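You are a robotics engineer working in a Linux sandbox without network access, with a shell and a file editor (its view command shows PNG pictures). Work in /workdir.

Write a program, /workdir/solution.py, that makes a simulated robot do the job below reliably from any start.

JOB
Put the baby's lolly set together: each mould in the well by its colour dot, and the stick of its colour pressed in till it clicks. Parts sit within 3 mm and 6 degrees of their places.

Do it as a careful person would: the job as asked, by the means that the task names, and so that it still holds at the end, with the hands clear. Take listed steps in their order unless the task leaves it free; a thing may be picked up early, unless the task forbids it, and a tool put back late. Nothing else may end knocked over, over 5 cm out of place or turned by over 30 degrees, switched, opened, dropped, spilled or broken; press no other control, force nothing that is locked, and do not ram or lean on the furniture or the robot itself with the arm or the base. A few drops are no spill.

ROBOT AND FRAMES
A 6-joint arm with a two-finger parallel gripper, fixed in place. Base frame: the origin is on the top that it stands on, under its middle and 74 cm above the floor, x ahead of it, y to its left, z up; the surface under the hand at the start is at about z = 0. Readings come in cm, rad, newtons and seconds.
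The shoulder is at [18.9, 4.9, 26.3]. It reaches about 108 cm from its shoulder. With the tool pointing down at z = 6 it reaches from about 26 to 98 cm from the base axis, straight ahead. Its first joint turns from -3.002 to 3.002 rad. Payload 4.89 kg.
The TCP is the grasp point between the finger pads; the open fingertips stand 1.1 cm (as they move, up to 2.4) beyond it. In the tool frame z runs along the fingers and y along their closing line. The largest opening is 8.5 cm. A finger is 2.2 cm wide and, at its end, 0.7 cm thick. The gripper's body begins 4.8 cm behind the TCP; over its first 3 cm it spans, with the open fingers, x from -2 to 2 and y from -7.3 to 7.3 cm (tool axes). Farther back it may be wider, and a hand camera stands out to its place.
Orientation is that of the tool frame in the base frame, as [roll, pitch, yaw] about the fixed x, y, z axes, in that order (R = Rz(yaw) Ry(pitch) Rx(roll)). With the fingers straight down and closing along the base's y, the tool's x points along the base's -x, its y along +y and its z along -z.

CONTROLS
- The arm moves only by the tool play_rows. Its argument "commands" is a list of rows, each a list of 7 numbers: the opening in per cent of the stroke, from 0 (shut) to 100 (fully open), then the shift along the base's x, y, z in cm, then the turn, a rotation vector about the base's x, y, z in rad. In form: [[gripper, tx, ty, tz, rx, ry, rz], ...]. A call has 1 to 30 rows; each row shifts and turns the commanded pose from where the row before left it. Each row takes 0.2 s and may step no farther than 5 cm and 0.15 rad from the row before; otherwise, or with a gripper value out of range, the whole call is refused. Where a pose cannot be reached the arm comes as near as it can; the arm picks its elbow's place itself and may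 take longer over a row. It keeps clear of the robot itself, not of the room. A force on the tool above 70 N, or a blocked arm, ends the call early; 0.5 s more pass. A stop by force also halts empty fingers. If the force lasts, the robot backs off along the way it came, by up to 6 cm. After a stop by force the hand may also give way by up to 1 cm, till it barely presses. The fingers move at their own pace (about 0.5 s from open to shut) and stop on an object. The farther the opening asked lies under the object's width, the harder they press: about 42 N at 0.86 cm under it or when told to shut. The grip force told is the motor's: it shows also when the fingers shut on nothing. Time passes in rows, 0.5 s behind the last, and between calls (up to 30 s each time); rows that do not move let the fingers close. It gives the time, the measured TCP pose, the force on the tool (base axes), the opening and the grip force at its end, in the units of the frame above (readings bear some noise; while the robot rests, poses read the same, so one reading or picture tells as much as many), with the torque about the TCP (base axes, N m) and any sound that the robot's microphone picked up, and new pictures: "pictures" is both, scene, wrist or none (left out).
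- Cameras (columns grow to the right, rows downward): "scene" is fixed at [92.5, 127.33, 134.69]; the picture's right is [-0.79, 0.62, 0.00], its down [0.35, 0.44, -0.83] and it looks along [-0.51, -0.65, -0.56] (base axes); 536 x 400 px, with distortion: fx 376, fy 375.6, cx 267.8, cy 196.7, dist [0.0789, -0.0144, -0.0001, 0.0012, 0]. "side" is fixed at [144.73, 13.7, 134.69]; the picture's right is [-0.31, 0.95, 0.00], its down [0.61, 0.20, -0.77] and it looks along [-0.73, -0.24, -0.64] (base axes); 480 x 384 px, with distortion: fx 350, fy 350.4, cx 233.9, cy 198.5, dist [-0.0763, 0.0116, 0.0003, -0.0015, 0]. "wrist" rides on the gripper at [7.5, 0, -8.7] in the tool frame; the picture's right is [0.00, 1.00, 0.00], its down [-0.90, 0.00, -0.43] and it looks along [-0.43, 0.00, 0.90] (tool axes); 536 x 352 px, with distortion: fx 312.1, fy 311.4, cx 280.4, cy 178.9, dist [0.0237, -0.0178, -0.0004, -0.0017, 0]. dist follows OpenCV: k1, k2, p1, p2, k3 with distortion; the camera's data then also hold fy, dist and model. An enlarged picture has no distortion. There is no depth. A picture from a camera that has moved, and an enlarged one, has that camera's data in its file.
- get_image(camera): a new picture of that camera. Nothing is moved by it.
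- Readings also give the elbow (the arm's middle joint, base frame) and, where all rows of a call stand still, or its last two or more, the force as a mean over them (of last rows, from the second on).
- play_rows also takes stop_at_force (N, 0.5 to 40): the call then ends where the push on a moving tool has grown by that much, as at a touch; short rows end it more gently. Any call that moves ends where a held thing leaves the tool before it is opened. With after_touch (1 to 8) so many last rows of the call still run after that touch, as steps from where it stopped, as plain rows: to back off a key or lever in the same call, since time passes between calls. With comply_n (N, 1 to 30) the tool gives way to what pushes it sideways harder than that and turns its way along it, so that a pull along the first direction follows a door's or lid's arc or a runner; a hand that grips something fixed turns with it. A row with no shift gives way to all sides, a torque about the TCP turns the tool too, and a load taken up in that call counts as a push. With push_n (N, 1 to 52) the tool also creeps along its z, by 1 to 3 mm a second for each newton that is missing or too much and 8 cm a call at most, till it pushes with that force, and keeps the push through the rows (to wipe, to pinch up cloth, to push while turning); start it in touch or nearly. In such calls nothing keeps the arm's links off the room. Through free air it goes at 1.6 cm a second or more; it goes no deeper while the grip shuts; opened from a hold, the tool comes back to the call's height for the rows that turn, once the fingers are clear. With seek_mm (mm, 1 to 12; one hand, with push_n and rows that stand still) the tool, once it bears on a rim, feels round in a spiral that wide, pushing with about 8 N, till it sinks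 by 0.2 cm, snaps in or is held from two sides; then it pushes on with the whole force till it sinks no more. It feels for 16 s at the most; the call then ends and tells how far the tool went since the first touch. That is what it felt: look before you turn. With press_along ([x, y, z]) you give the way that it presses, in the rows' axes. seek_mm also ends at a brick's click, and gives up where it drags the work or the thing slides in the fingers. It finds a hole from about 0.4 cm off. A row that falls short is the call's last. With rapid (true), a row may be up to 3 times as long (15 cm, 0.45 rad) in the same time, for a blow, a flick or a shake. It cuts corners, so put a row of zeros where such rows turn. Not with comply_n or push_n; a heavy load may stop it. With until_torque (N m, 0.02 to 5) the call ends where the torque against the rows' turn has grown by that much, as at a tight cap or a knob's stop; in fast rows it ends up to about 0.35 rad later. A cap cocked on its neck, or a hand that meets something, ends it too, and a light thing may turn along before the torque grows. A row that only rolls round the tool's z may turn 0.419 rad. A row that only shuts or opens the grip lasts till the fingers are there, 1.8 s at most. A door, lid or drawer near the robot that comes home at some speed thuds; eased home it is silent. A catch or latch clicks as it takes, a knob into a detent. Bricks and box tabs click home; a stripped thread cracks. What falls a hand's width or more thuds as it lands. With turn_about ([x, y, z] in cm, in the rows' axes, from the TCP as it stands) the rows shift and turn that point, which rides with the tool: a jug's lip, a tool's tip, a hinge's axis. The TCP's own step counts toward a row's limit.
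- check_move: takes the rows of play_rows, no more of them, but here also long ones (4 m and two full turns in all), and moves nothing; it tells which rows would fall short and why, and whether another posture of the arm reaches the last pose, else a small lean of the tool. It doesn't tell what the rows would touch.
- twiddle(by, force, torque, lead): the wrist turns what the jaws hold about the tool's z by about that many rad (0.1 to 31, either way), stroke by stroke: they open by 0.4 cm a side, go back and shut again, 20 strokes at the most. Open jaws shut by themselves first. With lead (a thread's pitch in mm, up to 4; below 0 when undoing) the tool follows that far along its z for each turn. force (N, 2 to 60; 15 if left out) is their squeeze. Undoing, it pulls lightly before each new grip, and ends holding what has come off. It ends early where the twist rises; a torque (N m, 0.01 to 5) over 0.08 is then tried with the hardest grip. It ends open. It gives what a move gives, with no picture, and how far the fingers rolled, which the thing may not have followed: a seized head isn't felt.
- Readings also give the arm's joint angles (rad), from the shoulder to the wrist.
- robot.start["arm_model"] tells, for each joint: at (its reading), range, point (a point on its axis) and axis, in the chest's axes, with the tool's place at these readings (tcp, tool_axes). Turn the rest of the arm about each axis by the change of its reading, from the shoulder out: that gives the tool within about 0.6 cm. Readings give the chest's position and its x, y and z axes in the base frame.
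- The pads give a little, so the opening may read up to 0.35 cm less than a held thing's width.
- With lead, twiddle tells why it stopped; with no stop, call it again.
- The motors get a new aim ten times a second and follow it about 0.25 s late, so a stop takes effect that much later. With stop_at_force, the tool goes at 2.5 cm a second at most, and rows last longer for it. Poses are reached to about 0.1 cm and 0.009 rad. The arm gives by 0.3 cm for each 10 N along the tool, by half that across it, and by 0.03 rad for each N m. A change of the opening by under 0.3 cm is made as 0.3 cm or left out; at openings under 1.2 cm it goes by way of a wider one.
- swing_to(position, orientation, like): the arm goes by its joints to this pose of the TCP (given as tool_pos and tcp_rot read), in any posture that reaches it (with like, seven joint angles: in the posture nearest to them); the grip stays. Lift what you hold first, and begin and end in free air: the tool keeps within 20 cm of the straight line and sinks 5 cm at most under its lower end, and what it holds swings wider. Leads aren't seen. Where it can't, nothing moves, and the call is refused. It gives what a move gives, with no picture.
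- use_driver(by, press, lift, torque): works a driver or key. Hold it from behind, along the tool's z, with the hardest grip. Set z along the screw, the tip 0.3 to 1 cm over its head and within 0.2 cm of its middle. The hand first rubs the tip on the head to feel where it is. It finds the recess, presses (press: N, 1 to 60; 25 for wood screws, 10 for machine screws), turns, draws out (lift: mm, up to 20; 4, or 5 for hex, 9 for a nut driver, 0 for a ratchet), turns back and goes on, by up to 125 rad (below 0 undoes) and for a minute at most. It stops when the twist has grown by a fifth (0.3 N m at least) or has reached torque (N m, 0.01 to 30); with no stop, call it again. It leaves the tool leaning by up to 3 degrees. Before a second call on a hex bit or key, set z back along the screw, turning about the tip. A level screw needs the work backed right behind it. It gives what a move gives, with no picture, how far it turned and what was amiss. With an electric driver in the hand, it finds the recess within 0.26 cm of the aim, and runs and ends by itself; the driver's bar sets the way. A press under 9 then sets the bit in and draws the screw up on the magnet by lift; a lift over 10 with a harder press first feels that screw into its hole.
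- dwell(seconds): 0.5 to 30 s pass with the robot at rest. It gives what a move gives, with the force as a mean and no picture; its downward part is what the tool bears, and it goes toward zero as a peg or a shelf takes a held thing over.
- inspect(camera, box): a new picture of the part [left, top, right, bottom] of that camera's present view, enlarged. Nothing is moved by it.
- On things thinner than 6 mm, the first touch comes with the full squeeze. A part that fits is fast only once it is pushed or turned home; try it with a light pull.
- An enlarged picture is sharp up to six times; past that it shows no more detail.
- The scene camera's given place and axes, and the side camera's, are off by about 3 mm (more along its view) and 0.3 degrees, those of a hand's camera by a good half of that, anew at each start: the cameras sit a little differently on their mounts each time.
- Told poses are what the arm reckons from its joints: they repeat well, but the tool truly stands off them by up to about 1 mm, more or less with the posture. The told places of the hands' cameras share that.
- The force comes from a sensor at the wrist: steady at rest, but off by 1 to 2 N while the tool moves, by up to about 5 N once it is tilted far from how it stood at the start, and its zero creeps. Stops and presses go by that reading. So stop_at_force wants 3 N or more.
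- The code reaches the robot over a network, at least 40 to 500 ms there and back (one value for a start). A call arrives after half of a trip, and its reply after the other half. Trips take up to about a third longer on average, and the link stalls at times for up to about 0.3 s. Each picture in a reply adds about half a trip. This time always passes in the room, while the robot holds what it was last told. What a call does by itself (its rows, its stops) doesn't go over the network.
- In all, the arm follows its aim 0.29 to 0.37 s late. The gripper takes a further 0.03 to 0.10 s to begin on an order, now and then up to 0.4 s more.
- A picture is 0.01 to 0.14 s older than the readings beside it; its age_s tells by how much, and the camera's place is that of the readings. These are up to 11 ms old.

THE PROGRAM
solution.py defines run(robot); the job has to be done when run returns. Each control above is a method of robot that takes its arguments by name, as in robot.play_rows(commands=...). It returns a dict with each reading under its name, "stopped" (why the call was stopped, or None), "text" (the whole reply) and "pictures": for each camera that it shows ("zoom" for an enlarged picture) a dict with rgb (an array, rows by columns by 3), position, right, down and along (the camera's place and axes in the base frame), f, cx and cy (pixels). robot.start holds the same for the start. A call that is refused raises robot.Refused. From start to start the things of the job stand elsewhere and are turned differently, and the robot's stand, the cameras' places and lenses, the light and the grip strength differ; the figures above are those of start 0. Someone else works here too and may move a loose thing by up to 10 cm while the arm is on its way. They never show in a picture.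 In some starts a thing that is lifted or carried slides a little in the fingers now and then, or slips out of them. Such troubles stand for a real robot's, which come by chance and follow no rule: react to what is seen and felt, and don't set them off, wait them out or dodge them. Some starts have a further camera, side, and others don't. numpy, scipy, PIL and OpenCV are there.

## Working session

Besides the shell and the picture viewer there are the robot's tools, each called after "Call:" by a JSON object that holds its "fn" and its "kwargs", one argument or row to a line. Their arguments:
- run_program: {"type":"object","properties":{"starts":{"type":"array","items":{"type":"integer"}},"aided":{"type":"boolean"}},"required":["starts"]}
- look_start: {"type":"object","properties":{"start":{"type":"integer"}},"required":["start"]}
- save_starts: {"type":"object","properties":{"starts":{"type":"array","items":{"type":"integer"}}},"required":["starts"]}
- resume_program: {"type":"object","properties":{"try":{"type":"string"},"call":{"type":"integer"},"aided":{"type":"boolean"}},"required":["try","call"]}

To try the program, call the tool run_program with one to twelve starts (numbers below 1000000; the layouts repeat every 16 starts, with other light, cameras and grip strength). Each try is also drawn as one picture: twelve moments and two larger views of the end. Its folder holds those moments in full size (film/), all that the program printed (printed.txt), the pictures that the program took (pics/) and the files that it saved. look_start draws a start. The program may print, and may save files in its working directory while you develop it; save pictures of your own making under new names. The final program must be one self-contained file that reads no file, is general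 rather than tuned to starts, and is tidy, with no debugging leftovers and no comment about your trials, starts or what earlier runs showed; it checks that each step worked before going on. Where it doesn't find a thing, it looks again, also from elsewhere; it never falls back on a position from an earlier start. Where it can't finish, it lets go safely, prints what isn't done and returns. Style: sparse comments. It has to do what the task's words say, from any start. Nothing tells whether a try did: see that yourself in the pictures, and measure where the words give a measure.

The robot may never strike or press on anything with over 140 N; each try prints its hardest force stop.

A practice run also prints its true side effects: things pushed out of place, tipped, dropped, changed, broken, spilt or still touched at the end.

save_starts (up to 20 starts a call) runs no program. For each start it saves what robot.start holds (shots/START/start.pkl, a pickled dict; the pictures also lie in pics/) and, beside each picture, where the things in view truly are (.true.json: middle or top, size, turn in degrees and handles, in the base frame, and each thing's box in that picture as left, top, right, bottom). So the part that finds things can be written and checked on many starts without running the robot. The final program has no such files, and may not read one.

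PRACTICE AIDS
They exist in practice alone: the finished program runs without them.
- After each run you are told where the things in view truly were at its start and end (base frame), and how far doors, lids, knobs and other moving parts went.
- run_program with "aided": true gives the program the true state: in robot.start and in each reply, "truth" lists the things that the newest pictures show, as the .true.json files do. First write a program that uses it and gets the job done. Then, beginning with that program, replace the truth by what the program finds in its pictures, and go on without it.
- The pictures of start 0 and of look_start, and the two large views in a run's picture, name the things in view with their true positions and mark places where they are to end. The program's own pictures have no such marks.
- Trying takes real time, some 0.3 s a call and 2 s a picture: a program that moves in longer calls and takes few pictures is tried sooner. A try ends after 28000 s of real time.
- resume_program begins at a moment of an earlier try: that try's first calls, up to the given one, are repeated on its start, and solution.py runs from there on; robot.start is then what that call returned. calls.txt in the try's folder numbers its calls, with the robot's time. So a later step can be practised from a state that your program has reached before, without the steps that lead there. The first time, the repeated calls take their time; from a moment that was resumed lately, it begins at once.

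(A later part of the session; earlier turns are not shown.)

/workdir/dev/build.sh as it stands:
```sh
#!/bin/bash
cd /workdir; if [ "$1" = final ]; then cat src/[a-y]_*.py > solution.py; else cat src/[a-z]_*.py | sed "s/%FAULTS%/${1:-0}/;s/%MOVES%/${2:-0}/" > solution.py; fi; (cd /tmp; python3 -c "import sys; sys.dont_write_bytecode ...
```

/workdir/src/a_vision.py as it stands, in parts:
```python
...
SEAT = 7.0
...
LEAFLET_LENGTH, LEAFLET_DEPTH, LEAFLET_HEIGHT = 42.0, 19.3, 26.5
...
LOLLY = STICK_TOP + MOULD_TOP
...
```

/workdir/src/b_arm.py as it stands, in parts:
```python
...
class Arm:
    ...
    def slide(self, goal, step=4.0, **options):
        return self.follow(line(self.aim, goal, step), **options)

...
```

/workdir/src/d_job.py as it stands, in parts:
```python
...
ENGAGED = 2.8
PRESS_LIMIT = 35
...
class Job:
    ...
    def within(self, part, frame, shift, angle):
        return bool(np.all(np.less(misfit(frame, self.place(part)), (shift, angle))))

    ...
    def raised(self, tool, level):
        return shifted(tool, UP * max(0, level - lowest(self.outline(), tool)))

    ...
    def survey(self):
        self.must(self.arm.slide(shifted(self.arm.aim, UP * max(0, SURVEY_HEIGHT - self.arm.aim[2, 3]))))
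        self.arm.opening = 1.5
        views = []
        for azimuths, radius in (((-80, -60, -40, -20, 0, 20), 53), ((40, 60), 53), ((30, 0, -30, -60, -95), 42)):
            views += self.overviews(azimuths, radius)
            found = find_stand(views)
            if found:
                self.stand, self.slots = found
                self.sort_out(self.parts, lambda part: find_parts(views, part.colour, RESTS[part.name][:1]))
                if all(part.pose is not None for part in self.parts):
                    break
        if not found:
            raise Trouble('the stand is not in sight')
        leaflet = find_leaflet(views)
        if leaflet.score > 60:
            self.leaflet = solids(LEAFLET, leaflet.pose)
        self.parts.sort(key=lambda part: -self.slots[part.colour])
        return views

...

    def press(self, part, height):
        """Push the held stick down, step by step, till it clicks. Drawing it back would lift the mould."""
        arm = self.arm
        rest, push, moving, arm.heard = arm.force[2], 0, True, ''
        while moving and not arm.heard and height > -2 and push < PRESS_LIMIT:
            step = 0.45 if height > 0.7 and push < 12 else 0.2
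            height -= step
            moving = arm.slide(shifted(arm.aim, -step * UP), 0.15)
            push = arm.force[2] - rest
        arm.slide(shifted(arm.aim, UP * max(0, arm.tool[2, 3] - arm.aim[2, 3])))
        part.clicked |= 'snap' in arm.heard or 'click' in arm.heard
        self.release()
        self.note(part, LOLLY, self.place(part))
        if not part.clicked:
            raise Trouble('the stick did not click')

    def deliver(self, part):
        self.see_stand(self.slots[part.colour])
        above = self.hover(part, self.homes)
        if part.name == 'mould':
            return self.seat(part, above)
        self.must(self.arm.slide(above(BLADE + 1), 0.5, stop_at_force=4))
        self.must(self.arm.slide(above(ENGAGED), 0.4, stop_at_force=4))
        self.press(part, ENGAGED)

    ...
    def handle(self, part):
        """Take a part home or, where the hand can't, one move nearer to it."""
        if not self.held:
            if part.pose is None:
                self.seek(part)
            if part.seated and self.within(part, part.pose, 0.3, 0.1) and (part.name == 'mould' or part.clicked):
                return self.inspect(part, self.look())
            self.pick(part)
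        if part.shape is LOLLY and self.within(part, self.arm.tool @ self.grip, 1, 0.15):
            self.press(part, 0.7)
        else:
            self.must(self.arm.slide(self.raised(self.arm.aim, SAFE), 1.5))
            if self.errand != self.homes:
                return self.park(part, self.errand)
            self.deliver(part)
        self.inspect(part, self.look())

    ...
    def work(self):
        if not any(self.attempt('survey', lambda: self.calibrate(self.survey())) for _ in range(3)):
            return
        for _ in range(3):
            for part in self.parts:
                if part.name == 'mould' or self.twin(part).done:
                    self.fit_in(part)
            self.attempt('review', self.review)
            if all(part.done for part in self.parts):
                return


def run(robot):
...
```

```bash
cd /workdir; python3 - <<'E'
def edit(p,pairs):
    s=open(p).read()
    for a,b in pairs:
        assert s.count(a)==1,(a,s.count(a)); s=s.replace(a,b)
    open(p,'w').write(s)
edit('src/d_job.py',[
('''        if part.shape is LOLLY and self.within(part, self.arm.tool @ self.grip, 1, 0.15):
            self.press(part, 0.7)
''','''        if part.seated_before:
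            pass
''') if False else
('''        if part.shape is LOLLY and self.within(part, self.arm.tool @ self.grip, 1, 0.15):
            self.press(part, 0.7)
''','''        if part.shape is LOLLY:
            self.press(part)
'''),
('''    def press(self, part, height):''','''    def press(self, part):'''),
('''        while moving and not arm.heard and height > -2 and push < PRESS_LIMIT:
''','''        height = (arm.aim @ self.grip)[2, 3] - SEAT
        while moving and not arm.heard and height > -2 and push < PRESS_LIMIT:
'''),
("self.press(part, ENGAGED)","self.press(part)"),
("((40, 60), 53)","((40, 60, 80), 53)"),
('''            if all(part.done for part in self.parts):
                return
''','''            if all(part.done for part in self.parts):
                break
        self.arm.slide(self.raised(self.arm.aim, LEAFLET_HEIGHT + 2))
'''),
])
E
dev/build.sh final; awk 'length>120 {print FILENAME":"FNR": "$0}' src/[a-y]_*.py; grep -h "fit remeasure<pick" runs/017*/trace.txt | awk '$7<0.85' | cut -c1-120
```

```text
1301 solution.py
src/a_vision.py:128:     knuckle = np.vstack([block((-1.95, 1.95), (y + 1, y + 3.6), (z - 4.8, z - 6.5)), block((-2, 2), (5.4 + y / 4,), (-5.2, -7))])
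src/a_vision.py:283:         free = (view.lookup(self.cover, pixels + 3 * normals, 1) | view.lookup(self.cover, pixels - 2 * normals, 1)) == 0
src/a_vision.py:340:         return ((marks.pixels - view.project(solid)) * marks.normals).sum(1), np.c_[slope, np.cross(solid - frame[:3, 3], slope)]
src/a_vision.py:378:                 weight = marks.weights / max(0.5, 0.04 * scale) ** 2 / (1 + (error / max(1.5, 2 * narrow * reach * scale)) ** 2) ** 2
src/b_arm.py:52:         excess = max(np.linalg.norm(gaps[:, :3], axis=1).max() / step, np.linalg.norm(gaps[:, 3:], axis=1).max() / swing)
src/b_arm.py:75:                     turn('z', first + share * (last - first)) @ Rotation.from_rotvec(share * lean).as_matrix() @ upright)
src/b_arm.py:110:                     least = min(least, *(max(beyond(local, own), beyond(carry(frame, piece), faces)) for piece, own in pieces))
src/c_find.py:130:             hits = [v.lookup(grow(v.maps[colour], round(v.f / np.linalg.norm(spot - v.place))), v.project([spot]), 0)[0] > 0
src/d_job.py:163:         return self.look_from(pose(np.r_[FIRST_AXIS + radius * np.array([np.cos(azimuth), np.sin(azimuth)]), SURVEY_HEIGHT],
src/d_job.py:224:             self.travel(*(self.raised(viewpoint(middle, front + side, lean, 23), SAFE) for side, lean in stations[attempt // 2:]))
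src/d_job.py:242:         patches = [view.maps[part.colour][view.draw(part.shape, part.pose) > Sighting(view, part.colour).cover] for view in views]
src/d_job.py:314:             sites = [spot @ pose(UP * MOULD_HEIGHT, turn('z', yaw)) for spot in self.bare_table(part) for yaw in (0, np.pi / 2)]
src/d_job.py:321:         return [pose(spot[:3, 3] + rise, turn('z', heading(spot[:2, 3] - FIRST_AXIS)) @ axes) for spot in self.bare_table(part)]
src/d_job.py:330:             if plausible(tool) and clearance(hand, swept, obstacles) > 0.05 and clearance(hand, swept, self.leaflet) > 1.5:
src/d_job.py:345:             tool = part.pose @ pose(UP * kind.hold, attitude(quarter * np.pi / 2, lean)) @ pose([aside, 0, -PAD - abs(aside)])
src/d_job.py:352:             cost = abs(lean - kind.lean) + 0.6 * (lean < kind.lean - 0.05 and kind.lean > 0) + 0.7 * edgewise + 2 * abs(aside)
src/d_job.py:377:                     and self.landing(part, np.linalg.inv(grasp.tool), grasp.width, errand(part)) is not None and self.go(poses[0])):
 201.0      fit remeasure<pick green mould score 0.83 [70.37 33.19 3.37] yaw 37.5 tilt 0.0 moved [0.289 0.041]
 204.0      fit remeasure<pick green mould score 0.84 [70.33 33.21 3.50] yaw 37.9 tilt 0.0 moved [0.133 0.006]
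 310.5      fit remeasure<pick blue mould score 0.80 [72.05 -32.12 3.53] yaw 4.4 tilt 0.1 moved [0.308 0.045]
 310.5      fit remeasure<pick blue mould score 0.83 [72.04 -32.36 3.42] yaw 4.6 tilt 3.6 moved [0.268 0.075]
 314.0      fit remeasure<pick blue mould score 0.83 [72.06 -32.10 3.58] yaw 4.1 tilt 0.1 moved [0.056 0.004]
```

```bash
cd /workdir; ls; ls src dev; wc -l solution.py src/*; awk 'length>120 {print FILENAME": "FNR": "length}' src/[a-y]_*.py; cat dev/build.sh
```

```text
dev
old
pics
runs
shots
solution.py
src
start0
dev:
build.sh
colstat.py
e1.py
e10.py
e11.py
e12.py
e2.py
e3.py
e4.py
e5.py
e6.py
e7.py
e8.py
e9.py
ev.py
geo.py
held.py
lib0.py
lib1.py
mont.py
off.py
p_survey.py
seg.py
shapefit.py
t1.py
t2.py
t3.py
t4.py
t5.py
t6.py
t7.py

src:
a_vision.py
b_arm.py
c_find.py
d_job.py
z_dev.py
  1301 solution.py
   440 src/a_vision.py
   172 src/b_arm.py
   144 src/c_find.py
   545 src/d_job.py
   129 src/z_dev.py
  2731 total
src/a_vision.py: 128: 129
src/a_vision.py: 283: 121
src/a_vision.py: 340: 129
src/a_vision.py: 378: 133
src/b_arm.py: 52: 121
src/b_arm.py: 75: 121
src/b_arm.py: 110: 127
src/c_find.py: 130: 124
src/d_job.py: 163: 124
src/d_job.py: 224: 130
src/d_job.py: 242: 130
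src/d_job.py: 314: 128
src/d_job.py: 321: 128
src/d_job.py: 330: 123
src/d_job.py: 345: 126
src/d_job.py: 352: 126
src/d_job.py: 377: 132
#!/bin/bash
cd /workdir; if [ "$1" = final ]; then cat src/[a-y]_*.py > solution.py; else cat src/[a-z]_*.py | sed "s/%FAULTS%/${1:-0}/;s/%MOVES%/${2:-0}/" > solution.py; fi; (cd /tmp; python3 -c "import sys; sys.dont_write_bytecode=True; sys.path.insert(0,'/workdir'); import solution"); wc -l solution.py
```

```bash
cd /workdir; cat -n src/a_vision.py
```

```text
     1	"""Put the lolly set together: each mould into the well at its dot, then its stick till it clicks.
     2	
     3	Lengths are in cm. A part's pose is a 4 x 4 matrix; its origin lies in the plane where stick and
     4	mould meet, with z towards the handle and y along the oval's long axis.
     5	"""
     6	import itertools
     7	from collections import namedtuple
     8	
     9	import cv2
    10	import numpy as np
    11	from scipy.ndimage import gaussian_filter1d, map_coordinates
    12	from scipy.optimize import least_squares
    13	from scipy.spatial import ConvexHull
    14	from scipy.spatial.transform import Rotation
    15	
    16	UP = np.array([0.0, 0.0, 1.0])
    17	CAMERA = np.array([7.5, 0.0, -8.7])
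    18	CAMERA_TILT = 0.444
    19	STROKE = 8.5
    20	PAD = 1.15
    21	
    22	STAND_TOP = 3.6
    23	PITCH = 5.8
    24	DOT_OFFSET = 3.9
    25	DOT_RADIUS = 0.85
    26	SEAT = 7.0
    27	MOULD_HEIGHT = 6.2
    28	BLADE = 4.6
    29	HANDLE_TOP = 3.57
    30	CAP = 0.38
    31	TRAY_FLOOR = 0.4
    32	RACK_TOP = 5.6
    33	LEAFLET_LENGTH, LEAFLET_DEPTH, LEAFLET_HEIGHT = 42.0, 19.3, 26.5
    34	
    35	# hue, its tolerance, saturation that is surely the colour, saturation that may be
    36	COLOURS = {'red': (0, 17, 0.36, 0.22), 'yellow': (48, 14, 0.46, 0.42), 'green': (114, 30, 0.29, 0.22),
    37	           'blue': (217, 18, 0.38, 0.2), 'purple': (278, 38, 0.24, 0.1)}
    38	# Edges are sought in these channels, which make less of light and shade than of colour.
    39	TONE = np.array([[0.22, 0.22, 0.22], [0.71, -0.71, 0], [0.41, 0.41, -0.82]])
    40	
    41	
    42	class Trouble(Exception):
    43	    pass
    44	
    45	
    46	def wrap(angle):
    47	    return (angle + np.pi) % (2 * np.pi) - np.pi
    48	
    49	
    50	def turn(axis, angle):
    51	    return Rotation.from_euler(axis, angle).as_matrix()
    52	
    53	
    54	def pose(place, axes=None):
    55	    out = np.eye(4)
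    56	    out[:3, 3] = place
    57	    if axes is not None:
    58	        out[:3, :3] = axes
    59	    return out
    60	
    61	
    62	def carry(frame, points):
    63	    return np.asarray(points, float) @ frame[:3, :3].T + frame[:3, 3]
    64	
    65	
    66	def difference(start, end):
    67	    """Shift and rotation vector that lead from one pose to another."""
    68	    return np.r_[end[:3, 3] - start[:3, 3], Rotation.from_matrix(end[:3, :3] @ start[:3, :3].T).as_rotvec()]
    69	
    70	
    71	def heading(vector):
    72	    return float(np.arctan2(vector[1], vector[0]))
    73	
    74	
    75	def tilt(frame):
    76	    return float(np.arccos(np.clip(frame[2, 2], -1, 1)))
    77	
    78	
    79	def oval(a, b, z, n=36):
    80	    t = np.arange(n) * 2 * np.pi / n
    81	    return np.c_[a * np.cos(t), b * np.sin(t), np.full(n, z)]
    82	
    83	
    84	def block(xs, ys, zs):
    85	    return np.array(list(itertools.product(xs, ys, zs)), float)
    86	
    87	
    88	def handle_shape(a=0.58, b=1.29, r=0.46):
    89	    ball = block(*[(0, 0.45, 1)] * 3)
    90	    ball = ball[ball.max(1) == 1]
    91	    ball *= r / np.linalg.norm(ball, axis=1)[:, None]
    92	    corner = np.vstack([ball + [a - r, b - r, HANDLE_TOP - r], ball[ball[:, 2] == 0] + [a - r, b - r, CAP]])
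    93	    return np.vstack([corner * sign for sign in block((-1, 1), (-1, 1), (1,))])
    94	
    95	
    96	def mould_shape(depth):
    97	    share = depth / MOULD_HEIGHT
    98	    return [np.vstack([oval(1.37, 2.02, 0), oval(1.37 - 0.21 * share, 2.02 - 0.29 * share, -depth)])]
    99	
   100	
   101	# A shape is a list of convex pieces.
   102	MOULD = mould_shape(MOULD_HEIGHT)
   103	MOULD_TOP = mould_shape(SEAT - STAND_TOP)
   104	STICK_TOP = [np.vstack([oval(1.78, 2.43, 0), oval(1.78, 2.43, CAP)]), handle_shape()]
   105	STICK = STICK_TOP + [np.vstack([oval(1.03, 1.71, 0), oval(1.03, 1.71, -0.57)]),
   106	                     np.vstack([oval(0.155, 0.6, 0, 12), oval(0.155, 0.6, -4.2, 12), oval(0.1, 0.33, -BLADE, 12)])]
   107	LOLLY = STICK_TOP + MOULD_TOP
   108	MOUTH = oval(1.17, 1.82, 0)
   109	DOT = [oval(DOT_RADIUS, DOT_RADIUS, 0)]
   110	WELL = [oval(1.55, 2.2, STAND_TOP - SEAT)]
   111	TABLE = [block((-300, 300), (-300, 300), (-50, 0))]
   112	STAND = [block((-14.75, 14.75), (-7.85, 1.65), (-STAND_TOP, 0))]
   113	RACK = [block((-3.6, 3.6), (-2.8, 2.8), (-RACK_TOP, 0))]
   114	LEAFLET = [np.vstack([block((-1, 1), (-1, 1), (0,)), block((-1, 1), (0,), (2,))])
   115	           * [LEAFLET_LENGTH, LEAFLET_DEPTH, LEAFLET_HEIGHT] / 2]
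   116	
   117	
   118	def fingertip(width):
   119	    """How far the fingertips stand beyond the TCP."""
   120	    return float(np.sqrt(5.715 ** 2 - (width / 2 - 0.6) ** 2) - 3.315)
   121	
   122	
   123	def finger_shape(width):
   124	    y, z = width / 2, fingertip(width)
   125	    pad = np.vstack([block((-1.1, 1.1), (y, y + 0.75), (z,)), block((-1.1, 1.1), (y, y + 1.5), (z - 3.8,))])
   126	    link = np.vstack([block((-1.4, 1.4), (y + 0.5, y + 1.9), (z - 3.2,)),
   127	                      block((-1.95, 1.95), (y + 0.25, y + 3.6), (z - 4.8, z - 6.5))])
   128	    knuckle = np.vstack([block((-1.95, 1.95), (y + 1, y + 3.6), (z - 4.8, z - 6.5)), block((-2, 2), (5.4 + y / 4,), (-5.2, -7))])
   129	    return [piece * [1, side, 1] for piece in (pad, link, knuckle) for side in (-1, 1)]
   130	
   131	
   132	def colour_maps(rgb):
   133	    """For each colour: 2 where it surely is, 1 where it may be and joins on to that, else 0."""
   134	    image = cv2.GaussianBlur(rgb.astype(np.float32), (0, 0), 0.8) / 255
   135	    hue, sat, val = cv2.split(cv2.cvtColor(image, cv2.COLOR_RGB2HSV))
   136	    maps = {}
   137	    for name, (middle, spread, sure, maybe) in COLOURS.items():
   138	        fits = (np.abs((hue - middle + 180) % 360 - 180) < spread) & (sat * val > 0.035)
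   139	        strength = sat
   140	        if name == 'green':
   141	            strength = 1 - image[..., 2] / (image[..., 1] + 1e-3)
   142	        if name == 'yellow':
   143	            strength = sat + np.clip(val - 0.8, 0, 0.16)
   144	        core = fits & (strength > sure) & (sat * val > 0.08)
   145	        _, regions = cv2.connectedComponents((fits & (strength > maybe)).astype(np.uint8))
   146	        seeds = np.bincount(regions[core], minlength=regions.max() + 1)
   147	        seeds[0] = 0
   148	        maps[name] = (seeds >= 6)[regions] * (1 + core.astype(np.uint8))
   149	    return maps
   150	
   151	
   152	def sample(image, pixels, order=1):
   153	    at = [pixels[..., 1], pixels[..., 0]]
   154	    if image.ndim == 2:
   155	        return map_coordinates(image, at, float, order, 'nearest')
   156	    return np.stack([map_coordinates(image[..., k], at, float, order, 'nearest') for k in range(3)], -1)
   157	
   158	
   159	def grow(mask, pixels):
   160	    return cv2.dilate(mask, cv2.getStructuringElement(cv2.MORPH_ELLIPSE, (2 * pixels + 1,) * 2))
   161	
   162	
   163	class View:
   164	    """A wrist picture as a pinhole view; mount is the correction of the camera's told place."""
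   165	
   166	    def __init__(self, picture, tool, width, mount):
   167	        self.f = float(picture['f'])
   168	        self.centre = np.array([picture['cx'], picture['cy']], float)
   169	        self.rgb = np.ascontiguousarray(picture['rgb'])
   170	        if picture.get('dist') is not None:
   171	            ideal = np.array([[self.f, 0, self.centre[0]], [0, self.f, self.centre[1]], [0, 0, 1]])
   172	            real = ideal.copy()
   173	            real[1, 1] = picture.get('fy', self.f)
   174	            maps = cv2.initUndistortRectifyMap(real, np.array(picture['dist'], float), None, ideal,
   175	                                               self.rgb.shape[1::-1], cv2.CV_32FC1)
   176	            self.rgb = cv2.remap(self.rgb, *maps, cv2.INTER_CUBIC, borderMode=cv2.BORDER_REPLICATE)
   177	        self.told = pose(picture['position'], np.array([picture[k] for k in ('right', 'down', 'along')]).T)
   178	        self.tool = tool
   179	        self.remount(mount)
   180	        self.fingers = grow(self.draw(finger_shape(width), tool), round(self.f / 150))
   181	        self.maps = colour_maps(self.rgb)
   182	        self.tone = np.float32(self.rgb @ TONE.T)
   183	
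   184	    def remount(self, mount):
   185	        frame = self.told @ pose(mount[:3], Rotation.from_rotvec(mount[3:]).as_matrix())
   186	        self.axes, self.place = frame[:3, :3], frame[:3, 3]
   187	
   188	    def project(self, points):
   189	        local = (np.asarray(points, float) - self.place) @ self.axes
   190	        return self.centre + self.f * local[..., :2] / np.maximum(local[..., 2:], 0.5)
   191	
   192	    def ray(self, pixels):
   193	        flat = (np.asarray(pixels, float) - self.centre) / self.f
   194	        return np.concatenate([flat, np.ones_like(flat[..., :1])], -1) @ self.axes.T
   195	
   196	    def on_level(self, pixels, z):
   197	        ray = self.ray(pixels)
   198	        return self.place + ray * (z - self.place[2]) / np.minimum(ray[..., 2:], -0.05)
   199	
   200	    def lookup(self, image, pixels, outside):
   201	        u, v = np.round(pixels).astype(int).T
   202	        inside = (u >= 2) & (v >= 2) & (u < image.shape[1] - 2) & (v < image.shape[0] - 2)
   203	        return np.where(inside, image[v * inside, u * inside], outside)
   204	
   205	    def shows(self, point):
   206	        return not self.lookup(self.fingers, self.project([point]), 1)[0]
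   207	
   208	    def draw(self, shape, frame):
   209	        mask = np.zeros(self.rgb.shape[:2], np.uint8)
   210	        for piece in shape:
   211	            corners = np.clip(self.project(carry(frame, piece)), -4000, 4000)
   212	            cv2.fillConvexPoly(mask, cv2.convexHull(np.int32(corners * 8)), 1, shift=3)
   213	        return mask
   214	
   215	    def blobs(self, colour):
   216	        contours, _ = cv2.findContours(self.maps[colour], cv2.RETR_EXTERNAL, cv2.CHAIN_APPROX_NONE)
   217	        return [contour[:, 0] for contour in contours if cv2.contourArea(contour) > 20]
   218	
   219	    def step_at(self, pixels, normals):
   220	        """Where exactly, along the normals, the colour steps near these pixels; and by how much."""
   221	        profile = sample(self.tone, pixels[:, None] + normals[:, None] * np.arange(-3, 3.1, 0.5)[:, None])
   222	        outer = profile[:, -2:].mean(1)
   223	        step = profile[:, :2].mean(1) - outer
   224	        size = np.linalg.norm(step, axis=1) + 1e-6
   225	        share = np.clip(np.einsum('ijk,ik->ij', profile - outer[:, None], step) / size[:, None] ** 2, 0, 1)
   226	        return share.sum(1) * 0.5 - 3.25, size
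   227	
   228	    def outline(self, shape, frame):
   229	        """Points of a shape that lie on its outline in the picture, and the outward normals there."""
   230	        hulls = []
   231	        for piece in shape:
   232	            flat = self.project(carry(frame, piece))
   233	            ring = cv2.convexHull(flat.astype(np.float32), returnPoints=False)[:, 0]
   234	            sides = flat[np.roll(ring, -1)] - flat[ring]
   235	            lengths = np.linalg.norm(sides, axis=1) + 1e-9
   236	            normals = sides[:, ::-1] * [1, -1] / lengths[:, None]
   237	            hulls.append((piece[ring], lengths, normals, (normals * flat[ring]).sum(1)))
   238	        spacing = max(2.0, max(lengths.sum() for _, lengths, _, _ in hulls) / 70)
   239	        found = []
   240	        for corners, lengths, normals, _ in hulls:
   241	            run = np.r_[0, np.cumsum(lengths)]
   242	            at = np.interp(np.arange(0, run[-1] - 0.01, spacing), run, np.arange(len(run)))
   243	            k, share = at.astype(int), at[:, None] % 1
   244	            found.append(np.c_[corners[k] * (1 - share) + np.roll(corners, -1, 0)[k] * share, normals[k]])
   245	        points, normals = np.hsplit(np.vstack(found), [3])
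   246	        outside = self.project(carry(frame, points)) + 2 * normals
   247	        free = np.all([(outside @ n.T - offsets).max(1) > 1.5 for _, _, n, offsets in hulls], 0)
   248	        return points[free], normals[free]
   249	
   250	
   251	# Points of a part, the normals of its outline there, the pixels where they show and their weights
   252	Marks = namedtuple('Marks', 'points normals pixels weights')
   253	Fit = namedtuple('Fit', 'pose score')
   254	
   255	# How far edges are sought, round by round
   256	NEAR = (0.5, 0.35, 0.25, 0.15, 0.15)
   257	FAR = (1.6, 1.2, 0.9, 0.6, 0.35, 0.25, 0.15, 0.15)
   258	# How freely a part shifts and turns in a fit
   259	ON_LEVEL = [3, 3, 0.15, 0.002, 0.002, 2]
   260	SEATED = [3, 3, 0.02, 0.002, 0.002, 2]
   261	LOOSE = [3, 3, 1, 0.3, 0.3, 1]
   262	IN_HAND = [0.7, 0.1, 0.7, 0.015, 0.3, 0.015]
   263	
   264	
   265	class Sighting:
   266	    """What a view shows of one colour, leaving out the fingers, other colours and the known things."""
   267	
   268	    def __init__(self, view, colour, known=()):
   269	        self.view, self.map = view, view.maps[colour]
   270	        self.cover = view.fingers | self.in_front(colour)
   271	        for thing in known:
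   272	            self.cover |= grow(view.draw(*thing), round(view.f / 150))
   273	
   274	    def in_front(self, colour):
   275	        return np.any([levels > 1 for name, levels in self.view.maps.items() if name != colour], 0)
   276	
   277	    def scale(self, frame):
   278	        return self.view.f / np.linalg.norm(frame[:3, 3] - self.view.place)
   279	
   280	    def trace(self, points, normals, frame, reach):
   281	        """Look along the normals for the step from the part's colour to something else."""
   282	        view, pixels = self.view, self.view.project(carry(frame, points))
   283	        free = (view.lookup(self.cover, pixels + 3 * normals, 1) | view.lookup(self.cover, pixels - 2 * normals, 1)) == 0
   284	        points, normals, pixels = points[free], normals[free], pixels[free]
   285	        stride = max(0.5, reach / 16)
   286	        count, gap = int(reach / stride) + 1, int(np.ceil(2 / stride))
   287	        offsets = np.arange(-count - gap, count + gap + 1) * stride
   288	        across = pixels[:, None] + normals[:, None] * offsets[:, None]
   289	        colour, level, hidden = sample(view.tone, across), sample(self.map, across), sample(self.cover, across, 0)
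   290	        inner, outer, offsets = slice(0, -2 * gap), slice(2 * gap, None), offsets[gap:-gap]
   291	        slope = np.linalg.norm(gaussian_filter1d(colour, max(0.7, 1 / stride), axis=1, order=1), axis=2)[:, gap:-gap]
   292	        merit = (np.sqrt(slope) * np.interp(level[:, inner], [0, 1, 2], [0.4, 0.8, 1]) * (1 - hidden[:, inner])
   293	                 * np.interp(level[:, outer], [0, 1, 2], [1, 0.7, 0.15]) * (1 - 0.3 * (offsets / reach) ** 2))
   294	        pixels = pixels + normals * offsets[merit.argmax(1), None]
   295	        rest, size = view.step_at(pixels, normals)
   296	        good = ((size > 10) & (sample(self.map, pixels + 3 * normals) < 1.9)
   297	                & (view.lookup(self.cover, pixels + 3 * normals, 1) == 0))
   298	        return Marks(points, normals, pixels + normals * rest[:, None], good * min(1, 30 / (len(good) + 1)))
   299	
   300	    def mouth(self, frame):
   301	        """The near side of a mould's mouth, where its dark inside meets the rim."""
   302	        view, eye = self.view, carry(np.linalg.inv(frame), self.view.place)
   303	        facing = MOUTH / (MOUTH.max(0) ** 2 + 1e-9)
   304	        near = facing @ eye > 0.5 * np.linalg.norm(facing, axis=1) * np.linalg.norm(eye[:2])
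   305	        rim = MOUTH[near]
   306	        outward = rim / np.linalg.norm(rim, axis=1)[:, None]
   307	        pixels = view.project(carry(frame, rim[:, None] + outward[:, None] * np.arange(-0.6, 0.6, 0.02)[:, None]))
   308	        solid = cv2.erode(np.uint8((self.map > 0) & (view.fingers == 0)), np.ones((5, 5), np.uint8))
   309	        rise = gaussian_filter1d(sample(view.rgb, pixels).max(2), 2, axis=1, order=1) * sample(solid, pixels, 0)
   310	        ring = view.project(carry(frame, MOUTH))
   311	        tangents = (np.roll(ring, 1, 0) - np.roll(ring, -1, 0))[near]
   312	        normals = tangents[:, ::-1] * [1, -1] / np.linalg.norm(tangents, axis=1)[:, None]
   313	        clear = eye[2] > 0.3 * np.linalg.norm(eye) and self.scale(frame) > 12
   314	        return Marks(rim, normals, pixels[np.arange(len(rim)), rise.argmax(1)], (rise.max(1) > 1.5) * float(clear))
   315	
   316	    def tip(self, frame, reach):
   317	        """The end of a stick's blade, which tells most about its slant."""
   318	        ends = self.view.project(carry(frame, [[0, 0, 0], [0, 0, -BLADE]]))
   319	        way = (ends[1] - ends[0]) / np.linalg.norm(ends[1] - ends[0])
   320	        point = STICK[-1][np.argmax(self.view.project(carry(frame, STICK[-1])) @ way)]
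   321	        marks = self.trace(point[None], way[None], frame, reach)
   322	        clear = (self.view.project(carry(frame, STICK_TOP[0])) @ way).max() < ends[1] @ way - 6
   323	        return marks._replace(weights=marks.weights * 8 * clear)
   324	
   325	    def marks(self, shape, frame, reach):
   326	        pixels = max(2.5, reach * self.scale(frame))
   327	        found = [self.trace(*self.view.outline(shape, frame), frame, pixels)]
   328	        if shape is STICK:
   329	            found.append(self.tip(frame, 2 * pixels))
   330	        if (shape is MOULD or shape is MOULD_TOP) and reach < 0.4:
   331	            found.append(self.mouth(frame))
   332	        return Marks(*map(np.concatenate, zip(*found)))
   333	
   334	    def errors(self, marks, frame):
   335	        """How far the marks lie beyond the outline, in pixels, and the slopes of that with the pose."""
   336	        view, solid = self.view, carry(frame, marks.points)
   337	        local = (solid - view.place) @ view.axes
   338	        depth = np.maximum(local[:, 2:], 0.5)
   339	        slope = np.c_[marks.normals, -(marks.normals * local[:, :2] / depth).sum(1)] @ view.axes.T * view.f / depth
   340	        return ((marks.pixels - view.project(solid)) * marks.normals).sum(1), np.c_[slope, np.cross(solid - frame[:3, 3], slope)]
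   341	
   342	    def agreement(self, shape, frame):
   343	        """The share of the outline that shows as an edge, less if the colour does not fill it."""
   344	        scale = self.scale(frame)
   345	        marks = self.trace(*self.view.outline(shape, frame), frame, max(3, 0.3 * scale))
   346	        inside = self.map[(self.view.draw(shape, frame) > 0) & (self.cover == 0)]
   347	        if len(marks.points) < 10 or len(inside) < 20:
   348	            return None
   349	        near = np.abs(self.errors(marks, frame)[0]) < max(1.3, 0.1 * scale)
   350	        return float(np.mean(near & (marks.weights > 0)) * min(1, 2 * np.mean(inside > 0)))
   351	
   352	
   353	class HeldSighting(Sighting):
   354	    def in_front(self, colour):
   355	        return 0
   356	
   357	    def agreement(self, shape, frame):
   358	        """Only the edges across the way that a held part can slide count; sheen often hides the others."""
   359	        marks = self.marks(shape, frame, 0.3)
   360	        if len(marks.points) < 10:
   361	            return None
   362	        near = np.abs(self.errors(marks, frame)[0]) < 0.1 * self.scale(frame)
   363	        return float(np.average(near & (marks.weights > 0), weights=0.05 + marks.normals[:, 1] ** 2))
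   364	
   365	
   366	def fit(sightings, shape, start, slack, reaches, axes=np.eye(3)):
   367	    """The pose whose outlines match best; slack is its give from start, in shift and turn about the axes."""
   368	    basis = np.kron(np.eye(2), axes)
   369	    stiffness = np.diag(1 / np.asarray(slack, float) ** 2)
   370	    frame = start
   371	    for reach in reaches:
   372	        traced = [(s, s.marks(shape, frame, reach), s.scale(frame)) for s in sightings]
   373	        for narrow in (0.6, 0.4, 0.25):
   374	            normal, pull = stiffness.copy(), -stiffness @ basis.T @ difference(start, frame)
   375	            for s, marks, scale in traced:
   376	                error, slope = s.errors(marks, frame)
   377	                slope = slope @ basis
   378	                weight = marks.weights / max(0.5, 0.04 * scale) ** 2 / (1 + (error / max(1.5, 2 * narrow * reach * scale)) ** 2) ** 2
   379	                normal += slope.T @ (slope * weight[:, None])
   380	                pull += slope.T @ (weight * error)
   381	            step = np.linalg.solve(normal + np.diag([1, 1, 1, 20, 20, 20]), pull)
   382	            step = basis @ step / max(1, np.linalg.norm(step[:3]) / reach, np.linalg.norm(step[3:]) / 0.2)
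   383	            frame = pose(frame[:3, 3] + step[:3], Rotation.from_rotvec(step[3:]).as_matrix() @ frame[:3, :3])
   384	    scores = [score for score in (s.agreement(shape, frame) for s in sightings) if score is not None]
   385	    return Fit(frame, float(np.mean(scores)) if scores else 0.0)
   386	
   387	
   388	def measure(views, colour, shape, start, slack, known=()):
   389	    """Fit a part close to where it is thought to be and, if that is not convincing, farther afield."""
   390	    sightings = [Sighting(view, colour, known) for view in views]
   391	    near = fit(sightings, shape, start, slack, NEAR)
   392	    if near.score > 0.9:
   393	        return near
   394	    far = fit(sightings, shape, start, slack, FAR)
   395	    return far if far.score > near.score + 0.03 else near
   396	
   397	
   398	def refit(views, colour, shape, start, known):
   399	    """Fit a resting part: on its level or, if that is clearly worse, free to rise and tilt."""
   400	    level = measure(views, colour, shape, start, SEATED if shape is MOULD_TOP or shape is LOLLY else ON_LEVEL, known)
   401	    if level.score > 0.82:
   402	        return level
   403	    loose = measure(views, colour, shape, start, LOOSE, known)
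   404	    return loose if loose.score > level.score + 0.1 and loose.pose[2, 3] > start[2, 3] - 0.5 else level
   405	
   406	
   407	def measure_held(view, colour, shape, before, known):
   408	    """Fit a part that may have slid or swung between the pads."""
   409	    sightings, pivot = [HeldSighting(view, colour, known)], view.tool @ pose([0, 0, PAD])
   410	    best = fit(sightings, shape, before, IN_HAND, NEAR, view.tool[:3, :3])
   411	    for along, angle, reaches in itertools.product((0, 0.8), (0, 0.3, -0.3), (FAR, NEAR)):
   412	        if best.score > (0.92 if shape is STICK else 0.8):
   413	            break
   414	        start = pivot @ pose([0, 0, along], turn('y', angle)) @ np.linalg.inv(pivot) @ before
   415	        result = fit(sightings, shape, start, IN_HAND, reaches, view.tool[:3, :3])
   416	        best = result if result.score > best.score + 0.07 else best
   417	    return best
   418	
   419	
   420	def dots_in(view):
   421	    """Round spots of a dot's size at the level of the stand's top."""
   422	    spots = []
   423	    for colour in COLOURS:
   424	        cover = Sighting(view, colour).cover
   425	        for blob in view.blobs(colour):
   426	            line = gaussian_filter1d(blob.astype(float), 1.5, axis=0, mode='wrap')
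   427	            along = np.roll(line, -2, 0) - np.roll(line, 2, 0)
   428	            normals = along[:, ::-1] * [-1, 1] / (np.linalg.norm(along, axis=1)[:, None] + 1e-9)
   429	            line += 0.25 * normals
   430	            rest, size = view.step_at(line, normals)
   431	            edge = (line + normals * rest[:, None])[(size > 14) & (view.lookup(cover, line + 3 * normals, 1) == 0)]
   432	            if len(edge) < 12:
   433	                continue
   434	            rim = view.on_level(edge, STAND_TOP)[:, :2]
   435	            mean = rim.mean(0)
   436	            x, y, c = np.linalg.lstsq(np.c_[2 * (rim - mean), np.ones(len(rim))], ((rim - mean) ** 2).sum(1), None)[0]
   437	            radii = np.linalg.norm(rim - mean - [x, y], axis=1)
   438	            if abs(radii.mean() - DOT_RADIUS) < 0.13 and radii.std() < 0.05 and np.hypot(x, y) < 0.35:
   439	                spots.append((colour, np.r_[mean + [x, y], STAND_TOP]))
   440	    return spots
```

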